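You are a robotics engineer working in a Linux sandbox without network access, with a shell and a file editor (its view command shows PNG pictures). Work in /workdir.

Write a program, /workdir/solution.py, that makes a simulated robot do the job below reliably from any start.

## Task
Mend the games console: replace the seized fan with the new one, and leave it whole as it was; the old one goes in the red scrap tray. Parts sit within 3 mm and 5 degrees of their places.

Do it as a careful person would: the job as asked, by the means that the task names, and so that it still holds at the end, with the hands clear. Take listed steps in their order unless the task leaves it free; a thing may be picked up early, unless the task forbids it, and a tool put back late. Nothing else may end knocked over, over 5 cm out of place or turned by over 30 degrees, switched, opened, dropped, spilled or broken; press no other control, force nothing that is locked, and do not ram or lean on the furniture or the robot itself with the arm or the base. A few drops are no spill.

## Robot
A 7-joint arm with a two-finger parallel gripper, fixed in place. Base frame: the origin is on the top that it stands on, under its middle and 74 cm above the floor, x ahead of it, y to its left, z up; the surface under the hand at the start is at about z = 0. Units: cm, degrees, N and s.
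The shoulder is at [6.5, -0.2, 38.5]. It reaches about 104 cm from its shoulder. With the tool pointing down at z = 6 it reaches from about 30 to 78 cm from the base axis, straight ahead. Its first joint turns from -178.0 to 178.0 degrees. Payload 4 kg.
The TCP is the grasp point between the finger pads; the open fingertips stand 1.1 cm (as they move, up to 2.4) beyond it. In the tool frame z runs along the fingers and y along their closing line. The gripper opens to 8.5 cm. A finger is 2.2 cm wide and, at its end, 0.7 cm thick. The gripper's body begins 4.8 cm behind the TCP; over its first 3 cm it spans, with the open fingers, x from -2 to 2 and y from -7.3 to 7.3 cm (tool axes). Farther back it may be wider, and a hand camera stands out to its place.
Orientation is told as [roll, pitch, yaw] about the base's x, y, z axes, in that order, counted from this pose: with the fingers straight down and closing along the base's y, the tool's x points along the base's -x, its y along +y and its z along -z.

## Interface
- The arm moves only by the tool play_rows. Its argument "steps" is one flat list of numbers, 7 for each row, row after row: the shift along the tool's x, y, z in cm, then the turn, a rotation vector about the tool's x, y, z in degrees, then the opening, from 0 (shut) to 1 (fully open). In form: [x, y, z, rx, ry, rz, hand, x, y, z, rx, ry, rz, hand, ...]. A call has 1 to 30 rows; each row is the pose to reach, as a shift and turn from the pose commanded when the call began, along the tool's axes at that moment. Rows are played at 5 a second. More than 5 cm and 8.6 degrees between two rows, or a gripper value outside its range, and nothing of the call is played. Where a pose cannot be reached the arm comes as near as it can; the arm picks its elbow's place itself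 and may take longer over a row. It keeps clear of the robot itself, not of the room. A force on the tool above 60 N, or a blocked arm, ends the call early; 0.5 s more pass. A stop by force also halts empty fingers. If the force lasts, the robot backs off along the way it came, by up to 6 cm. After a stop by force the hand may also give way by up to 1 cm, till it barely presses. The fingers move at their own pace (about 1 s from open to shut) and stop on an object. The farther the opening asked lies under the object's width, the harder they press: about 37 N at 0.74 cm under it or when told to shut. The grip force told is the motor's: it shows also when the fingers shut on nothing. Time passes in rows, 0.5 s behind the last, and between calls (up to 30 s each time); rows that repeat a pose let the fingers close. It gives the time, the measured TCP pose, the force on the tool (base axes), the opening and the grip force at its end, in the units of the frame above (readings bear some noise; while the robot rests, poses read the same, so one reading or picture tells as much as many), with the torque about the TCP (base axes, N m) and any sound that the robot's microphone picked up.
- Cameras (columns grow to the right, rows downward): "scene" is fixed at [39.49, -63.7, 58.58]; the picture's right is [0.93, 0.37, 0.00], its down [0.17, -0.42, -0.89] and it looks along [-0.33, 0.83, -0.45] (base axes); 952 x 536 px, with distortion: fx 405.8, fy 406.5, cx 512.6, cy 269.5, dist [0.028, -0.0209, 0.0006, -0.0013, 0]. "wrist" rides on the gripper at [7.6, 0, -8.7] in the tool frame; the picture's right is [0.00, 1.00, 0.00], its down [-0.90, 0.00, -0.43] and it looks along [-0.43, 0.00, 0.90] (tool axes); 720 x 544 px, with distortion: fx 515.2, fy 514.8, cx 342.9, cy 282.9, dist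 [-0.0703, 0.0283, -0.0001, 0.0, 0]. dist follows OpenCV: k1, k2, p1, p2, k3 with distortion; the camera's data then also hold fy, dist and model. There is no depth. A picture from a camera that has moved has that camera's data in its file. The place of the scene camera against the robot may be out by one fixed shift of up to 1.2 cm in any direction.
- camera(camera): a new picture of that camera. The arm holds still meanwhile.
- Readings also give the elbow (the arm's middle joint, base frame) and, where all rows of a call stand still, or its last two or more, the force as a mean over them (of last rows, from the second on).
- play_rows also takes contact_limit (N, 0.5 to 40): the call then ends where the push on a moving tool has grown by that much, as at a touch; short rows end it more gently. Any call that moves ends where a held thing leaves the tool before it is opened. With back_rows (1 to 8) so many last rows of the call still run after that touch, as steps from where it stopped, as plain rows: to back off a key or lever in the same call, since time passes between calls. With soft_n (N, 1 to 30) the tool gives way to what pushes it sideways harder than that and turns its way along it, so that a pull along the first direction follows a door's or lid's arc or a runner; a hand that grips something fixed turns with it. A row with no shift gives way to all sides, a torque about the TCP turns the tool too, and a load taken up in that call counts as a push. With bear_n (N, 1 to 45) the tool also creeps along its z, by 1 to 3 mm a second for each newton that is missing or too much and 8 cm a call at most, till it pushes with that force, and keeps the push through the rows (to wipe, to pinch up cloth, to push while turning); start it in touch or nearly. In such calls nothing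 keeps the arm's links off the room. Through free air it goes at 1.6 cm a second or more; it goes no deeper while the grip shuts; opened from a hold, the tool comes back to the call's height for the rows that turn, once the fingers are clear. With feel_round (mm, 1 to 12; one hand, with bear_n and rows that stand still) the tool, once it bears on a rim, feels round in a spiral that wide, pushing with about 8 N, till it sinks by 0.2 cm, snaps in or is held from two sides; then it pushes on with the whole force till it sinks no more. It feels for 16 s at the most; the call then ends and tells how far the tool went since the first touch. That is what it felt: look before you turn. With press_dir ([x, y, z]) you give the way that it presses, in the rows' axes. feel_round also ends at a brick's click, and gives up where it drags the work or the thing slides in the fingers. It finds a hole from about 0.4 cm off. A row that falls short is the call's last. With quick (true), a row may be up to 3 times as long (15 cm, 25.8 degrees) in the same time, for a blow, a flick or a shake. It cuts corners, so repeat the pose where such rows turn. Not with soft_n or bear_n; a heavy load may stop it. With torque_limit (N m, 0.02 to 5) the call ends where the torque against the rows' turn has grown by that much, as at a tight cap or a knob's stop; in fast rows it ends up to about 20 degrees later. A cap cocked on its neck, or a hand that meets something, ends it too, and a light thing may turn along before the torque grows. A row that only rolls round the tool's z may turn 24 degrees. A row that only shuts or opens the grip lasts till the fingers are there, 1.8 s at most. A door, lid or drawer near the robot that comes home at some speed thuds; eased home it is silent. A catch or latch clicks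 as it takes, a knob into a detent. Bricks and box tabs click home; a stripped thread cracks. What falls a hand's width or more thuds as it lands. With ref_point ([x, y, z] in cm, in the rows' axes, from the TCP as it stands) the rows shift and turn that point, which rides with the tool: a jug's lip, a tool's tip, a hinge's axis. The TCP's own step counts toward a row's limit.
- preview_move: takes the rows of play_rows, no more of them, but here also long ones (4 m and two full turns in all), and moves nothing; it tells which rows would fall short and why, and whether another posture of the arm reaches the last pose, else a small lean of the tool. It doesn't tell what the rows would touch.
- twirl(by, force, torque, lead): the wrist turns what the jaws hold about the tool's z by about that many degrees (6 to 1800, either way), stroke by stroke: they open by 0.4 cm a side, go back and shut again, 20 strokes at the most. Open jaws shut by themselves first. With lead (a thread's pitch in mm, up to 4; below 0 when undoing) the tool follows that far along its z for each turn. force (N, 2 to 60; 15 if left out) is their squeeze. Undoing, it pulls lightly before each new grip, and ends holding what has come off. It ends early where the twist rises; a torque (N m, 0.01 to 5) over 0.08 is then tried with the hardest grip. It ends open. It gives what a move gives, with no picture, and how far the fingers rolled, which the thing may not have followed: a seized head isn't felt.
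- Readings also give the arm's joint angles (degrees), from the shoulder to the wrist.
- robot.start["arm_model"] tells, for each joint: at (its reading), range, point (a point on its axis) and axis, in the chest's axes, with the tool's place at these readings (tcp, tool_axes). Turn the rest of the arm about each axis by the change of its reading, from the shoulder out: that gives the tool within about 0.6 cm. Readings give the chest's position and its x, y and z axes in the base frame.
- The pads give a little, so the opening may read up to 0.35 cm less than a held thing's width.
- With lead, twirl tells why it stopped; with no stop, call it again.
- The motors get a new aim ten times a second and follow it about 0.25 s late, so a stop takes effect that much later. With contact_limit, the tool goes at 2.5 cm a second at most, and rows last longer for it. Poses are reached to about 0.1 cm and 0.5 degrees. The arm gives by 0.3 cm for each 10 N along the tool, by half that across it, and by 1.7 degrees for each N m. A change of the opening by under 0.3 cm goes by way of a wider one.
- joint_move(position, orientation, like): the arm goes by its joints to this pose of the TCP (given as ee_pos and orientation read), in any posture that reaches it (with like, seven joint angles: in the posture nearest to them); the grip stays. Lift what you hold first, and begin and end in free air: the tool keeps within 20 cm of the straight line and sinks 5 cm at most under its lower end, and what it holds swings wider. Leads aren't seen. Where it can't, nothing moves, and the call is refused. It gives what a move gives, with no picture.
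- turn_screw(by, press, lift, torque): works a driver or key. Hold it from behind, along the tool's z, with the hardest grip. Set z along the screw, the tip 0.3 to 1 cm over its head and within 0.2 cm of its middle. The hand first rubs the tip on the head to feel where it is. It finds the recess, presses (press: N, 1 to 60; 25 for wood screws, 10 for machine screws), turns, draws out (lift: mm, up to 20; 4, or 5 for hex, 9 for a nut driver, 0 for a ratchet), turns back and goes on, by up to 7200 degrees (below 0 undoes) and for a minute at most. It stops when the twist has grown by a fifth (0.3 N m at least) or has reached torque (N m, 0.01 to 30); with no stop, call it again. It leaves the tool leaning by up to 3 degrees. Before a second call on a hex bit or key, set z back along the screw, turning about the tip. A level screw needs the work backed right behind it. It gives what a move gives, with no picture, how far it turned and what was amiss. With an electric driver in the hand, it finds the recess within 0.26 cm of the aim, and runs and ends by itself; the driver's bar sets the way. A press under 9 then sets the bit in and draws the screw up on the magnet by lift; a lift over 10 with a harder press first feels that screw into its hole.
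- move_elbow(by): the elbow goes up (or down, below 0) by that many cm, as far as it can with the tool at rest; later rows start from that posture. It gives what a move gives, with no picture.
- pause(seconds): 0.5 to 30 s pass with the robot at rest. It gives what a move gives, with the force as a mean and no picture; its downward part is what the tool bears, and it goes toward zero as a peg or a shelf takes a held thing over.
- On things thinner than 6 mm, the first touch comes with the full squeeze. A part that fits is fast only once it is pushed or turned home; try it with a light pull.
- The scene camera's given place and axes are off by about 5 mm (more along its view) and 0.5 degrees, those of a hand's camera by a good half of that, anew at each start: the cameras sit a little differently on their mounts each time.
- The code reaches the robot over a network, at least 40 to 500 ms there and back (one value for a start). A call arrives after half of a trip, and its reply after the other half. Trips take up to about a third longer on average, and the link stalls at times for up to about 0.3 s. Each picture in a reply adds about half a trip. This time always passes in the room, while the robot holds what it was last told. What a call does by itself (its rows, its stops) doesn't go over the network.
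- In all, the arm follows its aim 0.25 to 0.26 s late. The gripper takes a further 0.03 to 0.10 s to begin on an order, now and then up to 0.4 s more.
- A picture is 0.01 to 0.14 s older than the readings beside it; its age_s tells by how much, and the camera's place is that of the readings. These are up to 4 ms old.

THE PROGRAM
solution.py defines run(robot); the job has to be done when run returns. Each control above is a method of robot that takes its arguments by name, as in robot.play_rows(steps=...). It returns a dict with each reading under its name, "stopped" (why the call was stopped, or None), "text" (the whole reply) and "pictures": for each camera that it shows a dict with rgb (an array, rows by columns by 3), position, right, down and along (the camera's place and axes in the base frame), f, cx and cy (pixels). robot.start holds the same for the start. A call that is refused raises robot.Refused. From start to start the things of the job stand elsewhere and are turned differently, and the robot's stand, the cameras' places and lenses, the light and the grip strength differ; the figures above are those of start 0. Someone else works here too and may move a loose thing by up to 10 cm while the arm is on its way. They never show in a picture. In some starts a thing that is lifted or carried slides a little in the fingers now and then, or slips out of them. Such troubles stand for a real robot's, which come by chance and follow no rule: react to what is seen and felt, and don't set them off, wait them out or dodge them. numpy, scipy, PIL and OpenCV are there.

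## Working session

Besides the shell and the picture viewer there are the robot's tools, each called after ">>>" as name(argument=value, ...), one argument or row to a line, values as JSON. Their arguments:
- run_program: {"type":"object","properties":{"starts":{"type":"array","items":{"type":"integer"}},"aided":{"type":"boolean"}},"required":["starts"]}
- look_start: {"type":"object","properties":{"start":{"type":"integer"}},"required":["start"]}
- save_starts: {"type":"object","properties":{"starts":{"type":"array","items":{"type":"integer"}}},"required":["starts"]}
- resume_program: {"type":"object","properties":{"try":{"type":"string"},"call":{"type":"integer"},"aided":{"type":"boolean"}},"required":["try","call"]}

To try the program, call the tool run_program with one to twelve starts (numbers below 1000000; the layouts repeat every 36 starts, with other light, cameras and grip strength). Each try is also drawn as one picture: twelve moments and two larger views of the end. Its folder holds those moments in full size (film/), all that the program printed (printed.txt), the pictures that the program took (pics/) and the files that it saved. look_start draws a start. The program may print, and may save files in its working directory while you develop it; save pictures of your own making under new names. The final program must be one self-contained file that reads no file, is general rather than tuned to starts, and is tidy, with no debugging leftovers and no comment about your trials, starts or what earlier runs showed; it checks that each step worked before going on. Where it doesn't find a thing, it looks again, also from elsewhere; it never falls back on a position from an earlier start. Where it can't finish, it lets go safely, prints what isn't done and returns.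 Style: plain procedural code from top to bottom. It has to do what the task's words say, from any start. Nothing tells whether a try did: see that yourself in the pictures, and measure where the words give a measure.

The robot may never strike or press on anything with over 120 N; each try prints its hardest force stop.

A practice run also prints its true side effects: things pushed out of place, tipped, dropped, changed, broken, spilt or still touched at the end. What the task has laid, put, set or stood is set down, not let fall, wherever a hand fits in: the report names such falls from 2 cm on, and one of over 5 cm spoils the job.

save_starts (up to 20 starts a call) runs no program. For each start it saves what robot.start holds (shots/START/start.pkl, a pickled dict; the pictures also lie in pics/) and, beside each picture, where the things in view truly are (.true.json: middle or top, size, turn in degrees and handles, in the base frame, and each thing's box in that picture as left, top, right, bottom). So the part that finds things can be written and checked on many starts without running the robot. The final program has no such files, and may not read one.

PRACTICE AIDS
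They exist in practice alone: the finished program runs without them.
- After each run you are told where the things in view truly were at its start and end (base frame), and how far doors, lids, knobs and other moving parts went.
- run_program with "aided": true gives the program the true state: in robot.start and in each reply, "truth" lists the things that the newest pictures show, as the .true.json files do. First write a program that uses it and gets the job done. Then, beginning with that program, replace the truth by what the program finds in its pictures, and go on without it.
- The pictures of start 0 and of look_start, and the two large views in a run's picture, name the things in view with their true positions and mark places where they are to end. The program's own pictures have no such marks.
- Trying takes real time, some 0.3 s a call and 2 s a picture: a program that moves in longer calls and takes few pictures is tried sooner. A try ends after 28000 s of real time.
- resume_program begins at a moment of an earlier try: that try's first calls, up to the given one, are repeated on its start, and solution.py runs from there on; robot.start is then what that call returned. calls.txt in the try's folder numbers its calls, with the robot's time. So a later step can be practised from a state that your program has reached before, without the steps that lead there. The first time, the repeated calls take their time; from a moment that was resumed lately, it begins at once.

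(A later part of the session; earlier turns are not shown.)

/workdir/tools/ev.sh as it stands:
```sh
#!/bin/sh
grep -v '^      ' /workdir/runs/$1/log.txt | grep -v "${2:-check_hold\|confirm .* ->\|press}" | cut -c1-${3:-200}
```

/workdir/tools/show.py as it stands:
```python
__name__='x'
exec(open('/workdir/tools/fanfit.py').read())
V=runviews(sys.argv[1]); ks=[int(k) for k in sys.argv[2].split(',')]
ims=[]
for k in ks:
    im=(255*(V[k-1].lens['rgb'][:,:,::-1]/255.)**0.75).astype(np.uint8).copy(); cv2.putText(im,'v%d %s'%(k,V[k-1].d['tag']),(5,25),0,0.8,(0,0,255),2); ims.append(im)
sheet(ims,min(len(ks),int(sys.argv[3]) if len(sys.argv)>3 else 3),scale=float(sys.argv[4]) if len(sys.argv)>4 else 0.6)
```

View /workdir/view/m.png

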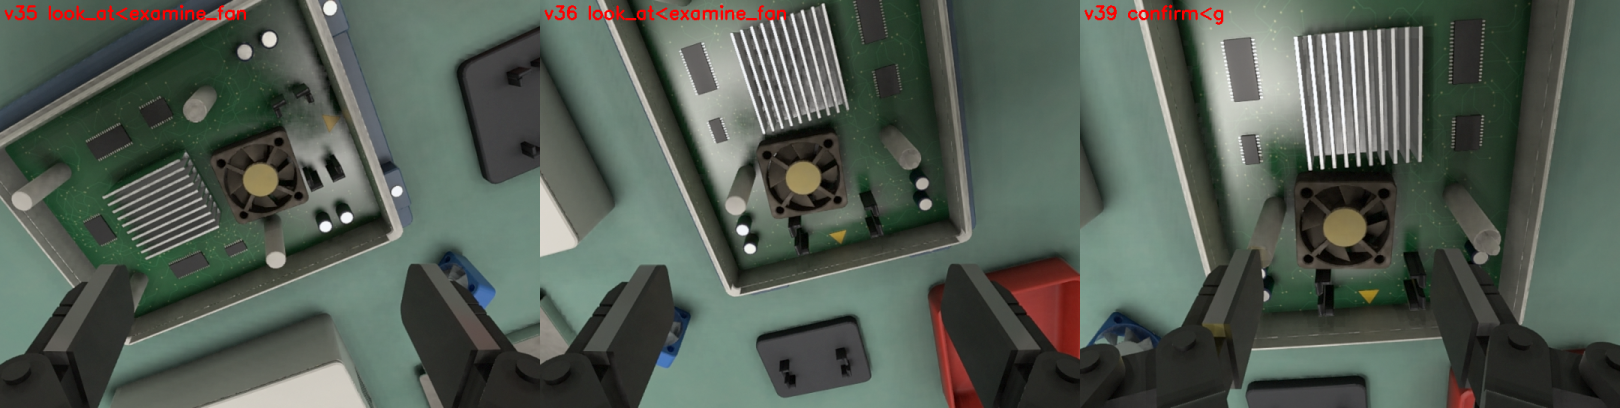

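```bash
cd /workdir && for r in 6 8; do echo == $r; tools/ev.sh 025_start$r 'check_hold\|press\|Trying\|confirm [a-z ]* ->\|take \(lid\|shield\)\|locate_tray tray' 175 | sed -n '3,32p'; done; grep -B3 -m1 "did not get" runs/025_start6/log.txt | cut -c1-250;  grep -B8 -m1 "did not get" runs/025_start8/log.txt | cut -c1-220
```

```text
== 6
[ 45.4] best_grip new fan -> (array([  0. ,   0. ,   2.7, 180. ,   0. , 180. ]), (4.0, 1.6), 'lean 0')
Injected lid row 9 hand [ -4.9 -14.4  12.9]
[ 62.5] !! set_down the lid slipped out of the fingers share 0.94 v14
[ 76.8] search lid -> ('[ -6.15 -12.05  -1.17  16.5    0.1  -12.52] share 0.97 v19', ([13.5, 69.5, 4.9], -102.0, 17))
[ 95.0] set_down -> [ -6.  -17.   -3.2   0.    0.   -0. ]
Injected shield row 10 hand [ 10.5 -20.7   9.6]
[106.5] !! set_down the shield slipped out of the fingers share 0.94 v24
[121.2] search shield -> ('[ 12.43 -12.77  -2.36  22.54   0.07 -14.99] share 0.89 v29', ([12.4, 51.1, 3.1], -105.0, 23))
[137.9] set_down -> [ 14.  -25.   -4.6   0.    0.   -0. ]
[146.4] take seized fan -> ('grip', array([  0. ,   0. ,   2.7, 180. ,   0. , 180. ]), array([ 0.03,  0.02, -0.07, -0.1 ,  0.  , -0.14]), 4.02)
Injected seized fan row 19 hand [19.1  9.1  7.7]
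[153.1] !! set_down the seized fan slipped out of the fingers share 0.95 v33
[170.9] examine_fan seized fan -> (np.False_, 'None share 0.33 v38', ([42.2, 44.1, 2.0], -1.0, 90))
[182.5] examine_fan seized fan -> (False, 'None share 0.33 v41', ([42.2, 44.1, 2.0], -1.0, 90))
[193.1] examine_fan seized fan -> (np.False_, 'None share 0.14 v44', ([42.2, 44.1, 2.0], -1.0, 90))
[221.2] examine_fan seized fan -> (np.False_, 'None share 0.36 v51', ([42.2, 44.1, 2.0], -1.0, 90))
[231.6] !! examine_fan the hand did not get to its place share 0.36 v52
[231.6] !! search the hand did not get to its place share 0.36 v52
[253.9] examine_fan seized fan -> (np.True_, '[18.98 14.82  2.06 -2.81  0.66 89.67] share 0.35 v57', ([42.2, 44.1, 2.0], -1.0, 90))
[253.9] search seized fan -> ('[18.98 14.82  2.06 -2.81  0.66 89.67] share 0.35 v57', ([42.2, 44.1, 2.0], -1.0, 90))
[260.3] best_grip seized fan -> (array([  0. ,   0. ,   2.7, 180. ,   0. ,  -0. ]), (4.0, 1.6), 'lean 3')
[268.2] take seized fan -> ('grip', array([  0. ,   0. ,   2.7, 180. ,   0. ,  -0. ]), array([ 0.11,  0.02,  0.03, -0.19, -0.3 ,  0.  ]), 4.08)
[279.3] set_down -> [  18.99    8.91    2.4     0.      0.   -179.97]
[281.5] best_grip new fan -> (array([  0. ,   0. ,   2.7, 180. ,   0. , 180. ]), (4.0, 1.6), 'lean 0')
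[285.4] !! confirm the new fan is not where it was share 0.22 v63
[285.4] !! take the new fan is not where it was share 0.22 v63
[304.7] examine_fan new fan -> (np.True_, '[  10.41  -10.4     2.01    0.51   -0.22 -103.18] share 0.95 v68', ([16.9, 52.6, 2.0], 167.0, 0))
[304.7] search new fan -> ('[  10.41  -10.4     2.01    0.51   -0.22 -103.18] share 0.95 v68', ([16.9, 52.6, 2.0], 167.0, 0))
[304.7] best_grip new fan -> (array([  0. ,   0. ,   2.7, 180. ,   0. , 180. ]), (4.0, 1.6), 'lean 1')
[313.8] take new fan -> ('grip', array([  0. ,   0. ,   2.7, 180. ,   0. , 180. ]), array([-0.12, -0.04, -0.13, -0.1 ,  0.19, -0.1 ]), 4.01)
== 8
[ 47.8] best_grip new fan -> (array([  0. ,   0. ,   2.7, 180. ,   0. , 180. ]), (4.0, 1.6), 'lean 0')
Injected lid row 1 hand [ 0.  -1.7 15.5]
[ 61.4] !! set_down the lid slipped out of the fingers share 0.94 v14
[ 75.8] search lid -> ('[ 0.03  0.02  0.07  0.04 -0.1   0.12] share 0.97 v19', ([27.3, 68.0, 6.4], -90.0, 0))
[ 93.2] set_down -> [  0.  -19.   -3.2   0.    0.   -0. ]
Injected shield row 5 hand [ 9.8 -8.4 11.2]
[104.2] !! set_down the shield slipped out of the fingers share 0.95 v24
[133.8] search shield -> ('[ 4.15 -4.82 -1.3  32.16 -0.15 -3.79] share 0.76 v33', ([19.4, 64.0, 3.7], -94.0, 32))
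[152.6] set_down -> [ 20.  -15.   -4.6   0.    0.   -0. ]
[159.7] take seized fan -> ('grip', array([  0. ,   0. ,   2.7, 180. ,   0. , 180. ]), array([ 0.05,  0.07, -0.03,  0.1 ,  0.1 ,  0.43]), 3.99)
Injected seized fan row 5 hand [13.   4.9 15.3]
[162.9] !! locate_tray the seized fan slipped out of the fingers share 0.96 v36
[180.2] examine_fan seized fan -> (np.True_, '[  12.38   -1.73    0.6  -177.18  -90.      0.  ] share 0.73 v41', ([25.6, 55.6, 0.6], -175.0, 90))
[180.2] search seized fan -> ('[  12.38   -1.73    0.6  -177.18  -90.      0.  ] share 0.73 v41', ([25.6, 55.6, 0.6], -175.0, 90))
[187.5] best_grip seized fan -> (array([  1.95,   0.  ,   0.  ,   0.  , -90.  ,   0.  ]), (4.0, 1.6), 'lean 0')
[195.3] take seized fan -> ('grip', array([  1.95,   0.  ,   0.  ,   0.  , -90.  ,   0.  ]), array([-0.08,  0.07, -0.02,  0.49,  0.1 , -0.1 ]), 4.01)
[207.9] set_down -> [ 19.     9.08   1.   -89.96 -90.     0.  ]
[210.5] best_grip new fan -> (array([  0. ,   0. ,   2.7, 180. ,   0. , 180. ]), (4.0, 1.6), 'lean 0')
[219.1] take new fan -> ('grip', array([  0. ,   0. ,   2.7, 180. ,   0. , 180. ]), array([-0.05,  0.13, -0.03,  0.33,  0.08,  0.07]), 4.01)
Injected new fan row 12 hand [14.1  2.4  8.6]
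[223.7] !! insert the new fan slipped out of the fingers share 0.90 v47
[241.9] examine_fan new fan -> (np.True_, '[  15.25    0.63    1.13 -106.15  -75.07   82.67] share 0.90 v52', ([27.9, 52.8, 1.2], 0.0, 95))
[241.9] search new fan -> ('[  15.25    0.63    1.13 -106.15  -75.07   82.67] share 0.90 v52', ([27.9, 52.8, 1.2], 0.0, 95))
[241.9] best_grip new fan -> (array([  2.09,   0.  ,   1.46, 180.  , -55.  , 180.  ]), (4.0, 1.6), 'lean 21')
[256.7] take new fan -> ('grip', array([  2.09,   0.  ,   1.46, 180.  , -55.  , 180.  ]), array([ 0.05,  0.1 , -0.03,  0.48,  0.05,  0.26]), 4.02)
[267.8] !! set_down something is in the way of the new fan share 0.95 v54
[276.0] !! set_down the hand did not get to its place share 0.95 v54
[277.2] !! set_down the hand did not get to its place share 0.95 v54
[278.2] !! set_down the hand did not get to its place share 0.95 v54
[279.4] !! set_down the hand did not get to its place share 0.95 v54
       223.3 move_ [41.9, 44.83, 12.09] [-0.1, 0.1, 130.9] F [-0.3, 0.6, -0.5] w 8.46 J [ 60  54  17  78 -18  50 -88]  out of reach, approached as far as the arm can: row 1
       227.5 play_ [57.54, 13.87, 12.04] [0.3, 0.0, 94.5] F [-0.4, 1.6, -0.2] w 8.46 J [ 28  51  23  88 -25  47 -81]  
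       231.6 play_ [55.11, 12.56, 12.06] [1.3, -2.4, -167.7] F [-27.3, -9.4, 13.9] w 8.56 J [14 48 -2 91  3 44 -5]  
[231.6] !! examine_fan the hand did not get to its place share 0.36 v52
[265.1] check_hold -> True [  20.16   18.97    4.45    0.36    1.4  -119.79] share 0.95 v54 slide [ 0.18  0.04 -0.15  0.36 -1.2   0.26]
       266.1 play_ [44.43, 48.98, 5.71] [-1.5, 53.4, 148.5] F [-0.7, 0.0, 0.4] w 4.02 J [  92   85   46   57    4   61 -112]  
       267.0 play_ [44.4, 49.02, 5.66] [-0.9, 53.5, 149.1] F [-0.3, 0.0, -0.3] w 4.02 J [  92   86   46   57    4   62 -111] stopped in row 2: the force on the tool changed by as much as was asked; the commanded pose now
       267.8 play_ [44.45, 48.86, 7.67] [-1.0, 53.9, 149.5] F [0.2, -0.4, -1.1] w 4.02 J [  93   83   47   59    5   61 -110]  
[267.8] !! set_down something is in the way of the new fan share 0.95 v54
Trying again: something is in the way of the new fan
       272.6 play_ [48.5, 45.05, 7.61] [-7.0, 10.5, -122.0] F [-0.1, 0.3, 1.3] w 4.02 J [ 32  60 -19  78  12  36   9]  
       276.0 play_ [51.03, 42.52, 6.58] [-6.0, 49.9, -67.5] F [-1.0, -0.3, -2.0] w 4.02 J [ -2  90 -61  63  18  53  89] stopped in row 14: the arm was blocked (forearm on something outside); the commanded pose is now the
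[276.0] !! set_down the hand did not get to its place share 0.95 v54
```

View /workdir/runs/025_start8/film.png

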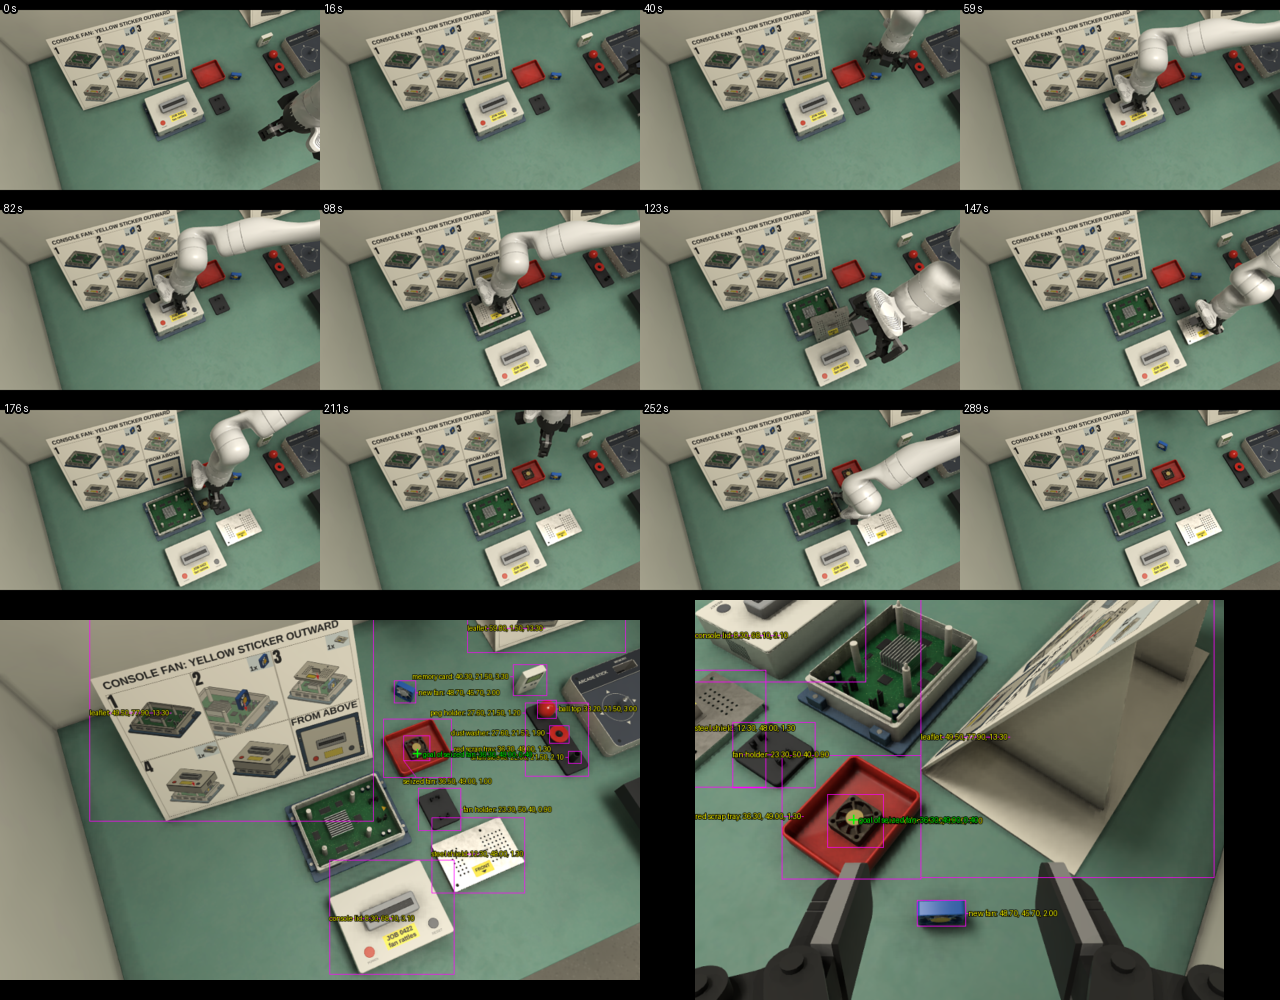

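```bash
cd /workdir && python tools/show.py 025_start6 35,36,37,38,51,52 3 0.6
```

```text
(no output)
```

View /workdir/view/m.png

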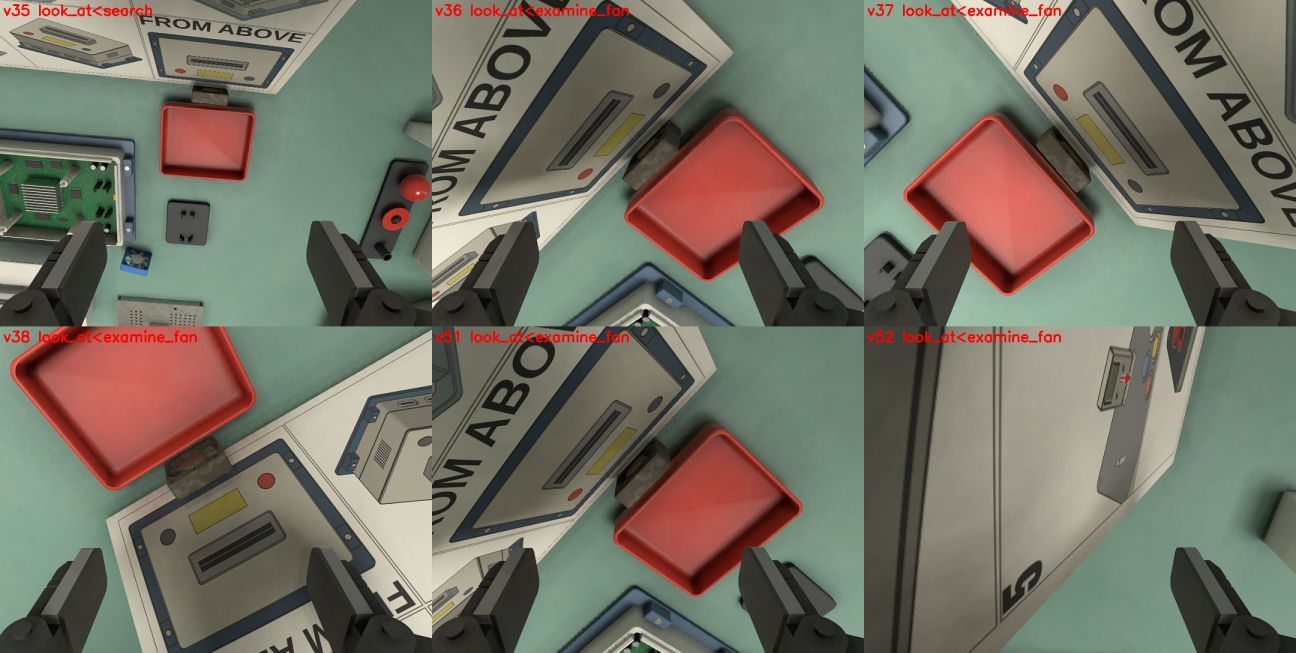

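```bash
cd /workdir && F='check_hold\|press\|Trying\|confirm [a-z ]* ->\|take \(lid\|shield\)\|locate_tray tray\|search new fan ->\|search seized fan ->'; tools/ev.sh 025_start9 "$F" 165 | sed -n '4,34p'; echo; tools/ev.sh 025_start10 "$F" 165 | sed -n '4,8p';  echo; tools/ev.sh 025_start14 "$F" 165 | tail -19 | head -13
```

```text
Injected lid row 5 hand [-0.3 -9.9 14.5]
[ 76.9] !! set_down the lid slipped out of the fingers share 0.92 v14
[123.3] !! search the lid was not found share 0.14 v26
[169.0] !! search the lid was not found share 0.15 v38
[217.3] search lid -> ('[ 0.55 -5.3  -0.08 24.59 -0.05  7.02] share 0.97 v50', ([14.4, 62.1, 5.6], -83.0, 25))
[239.4] set_down -> [  4.  -17.   -3.2   0.    0.   -0. ]
Injected shield row 7 hand [ 12.  -12.7  11.2]
[253.1] !! set_down the shield slipped out of the fingers share 0.95 v55
[273.4] search shield -> ('[ 6.84 -7.89  0.03  0.33 -0.11 -1.51] share 0.98 v60', ([14.4, 56.1, 5.8], -91.0, 0))
[296.5] set_down -> [ 22.  -19.   -4.6   0.    0.   -0. ]
[306.0] take seized fan -> ('grip', array([  0. ,   0. ,   2.7, 180. ,   0. , 180. ]), array([ 0.04, -0.01,  0.05, -0.1 , -0.1 ,  0.09]), 3.98)
Injected seized fan row 15 hand [19.4  8.8 16.2]
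[313.4] !! set_down the seized fan slipped out of the fingers share 0.95 v64
[336.0] examine_fan seized fan -> (np.True_, '[  19.68    8.43    2.51 -179.82   -0.58  -22.59] share 0.77 v69', ([30.7, 43.3, 2.4], -112.0, 0))
[343.8] best_grip new fan -> (array([  0. ,   0. ,   2.7, 180. ,   0. , 180. ]), (4.0, 1.6), 'lean 0')
[354.9] take new fan -> ('grip', array([  0. ,   0. ,   2.7, 180. ,   0. , 180. ]), array([ 0.12,  0.06, -0.06,  0.12, -0.38,  0.32]), 4.0)
Injected new fan row 11 hand [ 6.  -0.2  9.6]
[359.9] !! insert the new fan slipped out of the fingers share 0.95 v71
[381.3] examine_fan new fan -> (np.True_, '[ 12.97  -3.03   1.08 -30.1   78.55 -10.27] share 0.76 v76', ([19.3, 50.1, 1.1], -90.0, 79))
[381.3] best_grip new fan -> (array([ -2.09,   0.  ,   1.46, 180.  , -55.  ,  -0.  ]), (4.0, 1.6), 'lean 26')
[402.6] take new fan -> ('grip', array([ -2.09,   0.  ,   1.46, 180.  , -55.  ,  -0.  ]), array([ 0.09, -0.04, -0.08,  0.06, -0.06,  0.38]), 4.0)
[425.2] set_down -> [ 12.  -29.    0.6  30.   90.    0. ]
[438.0] examine_fan new fan -> (np.True_, '[ 12.08 -29.22   0.6  -60.09  90.     0.  ] share 0.75 v81', ([-6.9, 50.9, 0.6], 120.0, 90))
[438.0] best_grip new fan -> (array([ -2.09,   0.  ,   1.46, 180.  , -55.  ,  -0.  ]), (4.0, 1.6), 'lean 35')
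[457.8] take new fan -> ('grip', array([ -2.09,   0.  ,   1.46, 180.  , -55.  ,  -0.  ]), array([-0.04,  0.1 ,  0.11,  0.02, -0.45, -0.12]), 4.04)
[469.3] set_down -> [ 12.  -29.    0.6  30.   90.    0. ]
[482.0] examine_fan new fan -> (np.True_, '[  11.98  -29.04    0.6  -150.44   90.      0.  ] share 0.60 v86', ([-6.7, 51.0, 0.6], 59.0, 90))
[482.0] best_grip new fan -> (array([ -2.09,   0.  ,   1.46, 180.  , -55.  ,  -0.  ]), (4.0, 1.6), 'lean 35')
[500.0] take new fan -> ('grip', array([ -2.09,   0.  ,   1.46, 180.  , -55.  ,  -0.  ]), array([-0.12, -0.05, -0.02,  0.12,  0.35, -0.12]), 4.0)
[510.8] set_down -> [ 12.  -29.    0.6  30.   90.    0. ]
[523.4] examine_fan new fan -> (np.True_, '[  12.09  -29.12    0.6  -150.51   90.      0.  ] share 0.49 v91', ([-6.8, 50.8, 0.6], 88.0, 90))

Injected lid row 4 hand [-4.3 -5.7 15.6]
[ 77.3] !! set_down the lid slipped out of the fingers share 0.94 v15
[114.5] !! search the lid was not found share 0.13 v27
[155.4] search lid -> ('[-0.68 -2.7   0.87 23.24 -6.4   4.63] share 0.89 v39', ([17.0, 64.1, 6.5], -85.0, 24))
[174.0] set_down -> [-12.  -21.   -3.2   0.    0.   -0. ]

[351.0] check_home new fan -> [ 6.2  0.   3.4  0.   0.  -0. ] share 0.84 v66
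Injected shield row 11 hand [ 0.3 -0.1 10.5]
[367.2] !! insert the shield slipped out of the fingers share 0.95 v68
[400.0] !! search the shield was not found share 0.49 v77
[434.7] search shield -> ('[-1.73 -4.61 -0.85 35.44  0.01 -1.89] share 0.74 v86', ([19.3, 64.8, 3.9], -92.0, 35))
[455.9] set_down -> [ -2.  -15.   -4.6   0.    0.   -0. ]
[458.4] check_home new fan -> [ 6.2  0.   3.4  0.   0.  -0. ] share 0.83 v90
[478.9] insert -> [-0.07 -0.01  0.07 -0.03  0.05 -0.06]
[481.8] check_home shield -> [-0.01  0.03  0.06  0.14  0.1  -0.05] share 0.96 v96
Injected lid row 9 hand [ 6.  -5.7 16. ]
[496.4] !! insert the lid slipped out of the fingers share 0.93 v98
[530.4] !! search the lid was not found share 0.40 v107
[563.2] !! search the lid was not found share 0.39 v116
```

```bash
cd /workdir; ls; wc -l src/*.py; cat build.sh; cat src/a_base.py
```

```text
build.sh
dev
pics
runs
shots
solution.py
src
src_v1
start0
tools
view
  219 src/a_base.py
  175 src/b_vision.py
  154 src/c_world.py
  104 src/d_find.py
  210 src/e_handle.py
  183 src/f_job.py
 1045 total
#!/bin/sh
cd /workdir; if [ "$1" = final ]; then cat src/[a-f]_*.py > solution.py; else cat src/[a-f]_*.py dev/debug.py $1 > solution.py; fi; python -m py_compile solution.py && python -c "import solution" && wc -l solution.py; rm -rf __pycache__
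"""Replace the seized fan of the games console.

Lengths are in cm and angles in degrees; poses are 4 x 4 matrices. The console's frame lies on the
bench under the middle of the lid, with x towards the vent and y towards the back. A fan's x axis
points out of its sticker. Everything is found and lined up with the wrist camera.
"""
from itertools import product
from types import SimpleNamespace

import cv2
import numpy as np
from numpy.linalg import inv, norm
from scipy.spatial.transform import Rotation

now = SimpleNamespace()


class Setback(Exception):
    """A step did not come off."""


# ---------------------------------------------------------------- geometry

def shift(x=0.0, y=0.0, z=0.0):
    pose = np.eye(4)
    pose[:3, 3] = x, y, z
    return pose


def turn(x=0.0, y=0.0, z=0.0):
    pose = np.eye(4)
    pose[:3, :3] = Rotation.from_rotvec([x, y, z], degrees=True).as_matrix()
    return pose


def nudge(change):
    return shift(*change[:3]) @ turn(*change[3:])


def difference(start, end):
    """The shift and rotation vector that lead from one pose to another, in the first one's axes."""
    step = inv(start) @ end
    return np.r_[step[:3, 3], Rotation.from_matrix(step[:3, :3]).as_rotvec(degrees=True)]


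def near(first, second, distance, angle):
    change = difference(first, second)
    return norm(change[:3]) < distance and norm(change[3:]) < angle


def placed(pose, points):
    return np.asarray(points) @ pose[:3, :3].T + pose[:3, 3]


def heading(pose):
    return np.degrees(np.arctan2(pose[1, 0], pose[0, 0]))


def lean(pose):
    """How far a hand at this pose is from pointing straight down."""
    return np.degrees(np.arccos(np.clip(-pose[2, 2], -1, 1)))


def corners(xs, ys, zs):
    return np.array(list(product(xs, ys, zs)), float)


def filled(boxes, pitch=0.6):
    """Points that fill the given boxes, each given by its x, y and z range."""
    return np.vstack([corners(*(np.linspace(a, b, int(abs(b - a) / pitch) + 2) for a, b in box)) for box in boxes])


def rectangle(x, y, z, length, width):
    return corners((x - length / 2, x + length / 2), (y - width / 2, y + width / 2), (z,))


def open_box(x, y, wall, floor, rim):
    """The floor and the four walls of a box that reaches so far to either side."""
    walls = [((side * x, side * (x - wall)), (-y, y), (0, rim)) for side in (-1, 1)]
    walls += [((-x, x), (side * y, side * (y - wall)), (0, rim)) for side in (-1, 1)]
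    return [((-x, x), (-y, y), (0, floor))] + walls


def disc(x, y, z, radius, sides=16):
    angles = np.arange(sides) * 2 * np.pi / sides
    return np.c_[x + radius * np.cos(angles), y + radius * np.sin(angles), np.full(sides, z)]


# ---------------------------------------------------------------- the parts and the hand

# Colours are weights on a picture's red, green and blue, and on a fourth layer that marks what is brown.
DARK, LIGHT, BROWN = (-.33, -.34, -.33, 0), (.33, .34, .33, 0), (0, 0, 0, 1)
YELLOW, RED, BLUE = (.5, .5, -1, 0), (1, -.5, -.5, 0), (-.5, -.5, 1, 0)

WIDE_SEARCH = (24, 16, 10, 7, 4, 3, 2, 2)

# An outline is a convex set of points, the colour in which its inside exceeds its surround, and
# the widest search (pixels) in which it is not mistaken for a neighbour.
LID_OUTLINES = [(rectangle(0, -4, 7.7, 6, 2.4), YELLOW, 99), (disc(-6, -4.2, 7.75, 0.9), RED, 99),
                (disc(6, -4.2, 7.75, 0.9), DARK, 99), (rectangle(0, 0.5, 9.32, 8.2, 1.2), DARK, 99),
                (rectangle(0, 0, 7.6, 17.6, 13.6), LIGHT, 99)]
SHIELD_OUTLINES = [(rectangle(-0.4, -2.9, 5.5, 3.8, 2), YELLOW, 99), (rectangle(0.05, 0, 5.5, 14.5, 9.6), LIGHT, 99)]
SHIELD_OUTLINES += [(disc(x, y, 5.5, 0.17, 6), DARK, 4) for x in (-4.8, -4, -3.2, 2, 2.8, 3.6, 4.4, 5.2, 6)
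                    for y in np.arange(-2.4, 2.5, 0.8)]
FAN_SHAPE = np.vstack([disc(y, z, x, 0.35)[:, [2, 0, 1]] for x, y, z in corners((-.6, .6), (-1.65, 1.65), (-1.65, 1.65))])

# The room that a thing takes up, as boxes with their x, y and z ranges.
LID_BOXES = [((-8.8, 8.8), (-6.8, 6.8), (3.2, 7.8)), ((-4.7, 4.7), (-1.2, 2.2), (7.7, 9.3))]
SHIELD_BOXES = [((-7.3, 7.3), (-4.8, 4.8), (4.6, 5.6)), ((-1.6, 1.6), (-0.1, 0.1), (5.5, 7.2))]
FAN_BOXES = [((-0.6, 0.6), (-2, 2), (-2, 2))]
TRAY_BOXES = open_box(5.5, 4.5, 0.4, 0.4, 2.5)
CASE_BOXES = open_box(8.8, 6.8, 0.6, 1.5, 3.8) + [((-10, 10), (-7.5, 7.5), (0, 1.3)), ((-4.1, 0.2), (-2.1, 2.1), (0, 3.3))]
CASE_BOXES += [(xs, (side * near_y, side * far_y), (0, top)) for side in (-1, 1) for xs, near_y, far_y, top in
               (((-6.6, -5.8), 3.4, 4.2, 6.2), ((2.2, 3), 3.4, 4.2, 6.2), ((4.9, 6.7), 4.5, 5.1, 2.7), ((5.4, 7), 1.5, 2.3, 3.3))]

SHOULDER = np.array([6.0, 0.0, 38.5])
DOWN = turn(y=180)
CAMERA = shift(7.6, 0, -8.7) @ turn(y=-25.5) @ turn(z=90)

# A grip is the hand's pose in the part's axes. The lid is held by its slot, the shield by its tab, and a fan
# by two edges or by its faces; each at various slants, the usual one first.
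SLANTS = [shift(z=abs(slant) / 55) @ turn(y=slant) @ DOWN for slant in (8, 20, -5, 32, -17)]
LID_GRIPS = [shift(0, 0.5, 7.85) @ slant @ shift(z=-2.3) for slant in SLANTS]
SHIELD_GRIPS = [shift(z=5.7) @ slant @ shift(z=-2.4) for slant in SLANTS]
FAN_GRIP = shift(z=2.7) @ DOWN
FAN_GRIPS = [(FAN_GRIP, 4.0)]
FAN_GRIPS += [(turn(y=slant) @ shift(z=np.interp(abs(slant), (0, 55, 90), (2.7, 2.55, 1.95))) @ DOWN, 4.0)
              for slant in (-70, -45, -20, 20, 40, 55, 70, 90)]
FAN_GRIPS += [(turn(x=slant) @ turn(z=90) @ shift(z=2.7 + abs(slant) / 90) @ DOWN, 1.2) for slant in (-22, 0, 22, 45)]

HAND_BODY = [((-3.8, 3.8), (-4.3, 4.3), (-13, -6.5)), ((-4.7, 4.7), (-4.7, 4.7), (-32, -12)),
             ((6, 10.4), (-1.7, 1.7), (-12.3, -8)), ((-6.5, -3.5), (-2.2, 2.2), (-13, -8.5)),
             ((3, 8.5), (-4.8, 4.8), (-18, -13.5))]


def finger_boxes(width):
    half, tip = width / 2, np.interp(width, (0, 3.4, 5.5, 8.5), (2.4, 2.3, 2.0, 1.1))
    boxes = [(1.1, half, half + 0.75, tip - 3.75, tip), (1.1, half, half + 1.5, tip - 3.75, tip - 0.8),
             (1.4, half, half + 2.7, tip - 6.2, tip - 3.6), (2.0, 0, 0.55 * half + 5, -9, tip - 4.8)]
    return [((-x, x), (side * a, side * b), (back, front)) for side in (-1, 1) for x, a, b, back, front in boxes]


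def hand_points(width):
    return np.vstack([filled(finger_boxes(width)), filled(HAND_BODY, 2.0)])


# ---------------------------------------------------------------- moving the arm

def hand():
    pose = shift(*now.reading['ee_pos'])
    pose[:3, :3] = Rotation.from_euler('xyz', now.reading['orientation'], degrees=True).as_matrix()
    return pose @ DOWN


def polar(pose):
    """A hand pose as bearing, radius and height about the arm's foot, two leans, and the spin of the wrist."""
    x, y = pose[:2, 3] - SHOULDER[:2]
    bearing = np.degrees(np.arctan2(y, x))
    angles = Rotation.from_matrix((turn(z=-bearing) @ pose @ turn(x=180))[:3, :3]).as_euler('XYZ', degrees=True)
    return np.array([bearing, np.hypot(x, y), pose[2, 3], angles[0], -angles[1], angles[2]])


def from_polar(bearing, radius, height, sideways, outward, spin):
    return (shift(*SHOULDER[:2]) @ turn(z=bearing) @ shift(radius, 0, height) @ turn(x=sideways) @ turn(y=-outward)
            @ turn(z=spin) @ turn(x=180))


def arm_for(pose):
    """With the elbow up: how far the wrist is from the shoulder, how far it is bent back, and the last joint's angle."""
    wrist = placed(pose, (0, 0, -30.95)) - SHOULDER
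    stretch, side = norm(wrist), np.cross((0, 0, 1), wrist) / norm(wrist[:2])
    bend = np.arccos(np.clip((stretch ** 2 + 31.43 ** 2 - 42.08 ** 2) / (2 * stretch * 31.43), -1, 1))
    hinge = np.cross(Rotation.from_rotvec(side * bend).apply(wrist / stretch), pose[:3, 2])
    back = -hinge @ side
    hinge += max(0, 0.1 + back) * side
    return stretch, back, np.degrees(np.arctan2(hinge @ pose[:3, 0], -hinge @ pose[:3, 1]))


def reachable(pose):
    stretch, back, roll = arm_for(pose)
    return 27 < stretch < 72.3 and back < 0.25 and abs(roll) < 145


def holds(width):
    return max(width - 0.5, 0.1) < now.reading['gripper_width'] < width + 0.35


def play(path, **options):
    """Take the hand through the poses. Tells whether it went all the way without being stopped."""
    for first in range(0, len(path), 20):
        start = hand()
        rows = [np.r_[difference(start, pose), now.opening / 8.5] for pose in path[first:first + 20]]
        now.reading = now.robot.play_rows(steps=np.ravel(rows).tolist(), **options)
        now.sounds += now.reading['text']
        if now.held:
            now.held.pose = hand() @ now.in_hand
            if not holds(now.width) or 'left the tool' in str(now.reading['stopped']):
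                lost, now.held = now.held, None
                lost.sure = False
                raise Setback(f'the {lost.name} slipped out of the fingers')
        if now.reading['stopped']:
            return False
    return True


def line(start, end, step):
    change = difference(start, end)
    count = int(max(norm(change[:3]) / step, norm(change[3:]) / 7.5)) + 1
    return [start @ nudge(change * (k + 1) / count) for k in range(count)]


def move(goal, step=2.0, **options):
    return play(line(hand(), goal, step), **options)


def set_fingers(opening):
    now.opening = opening
    play([hand()] * 2)
```

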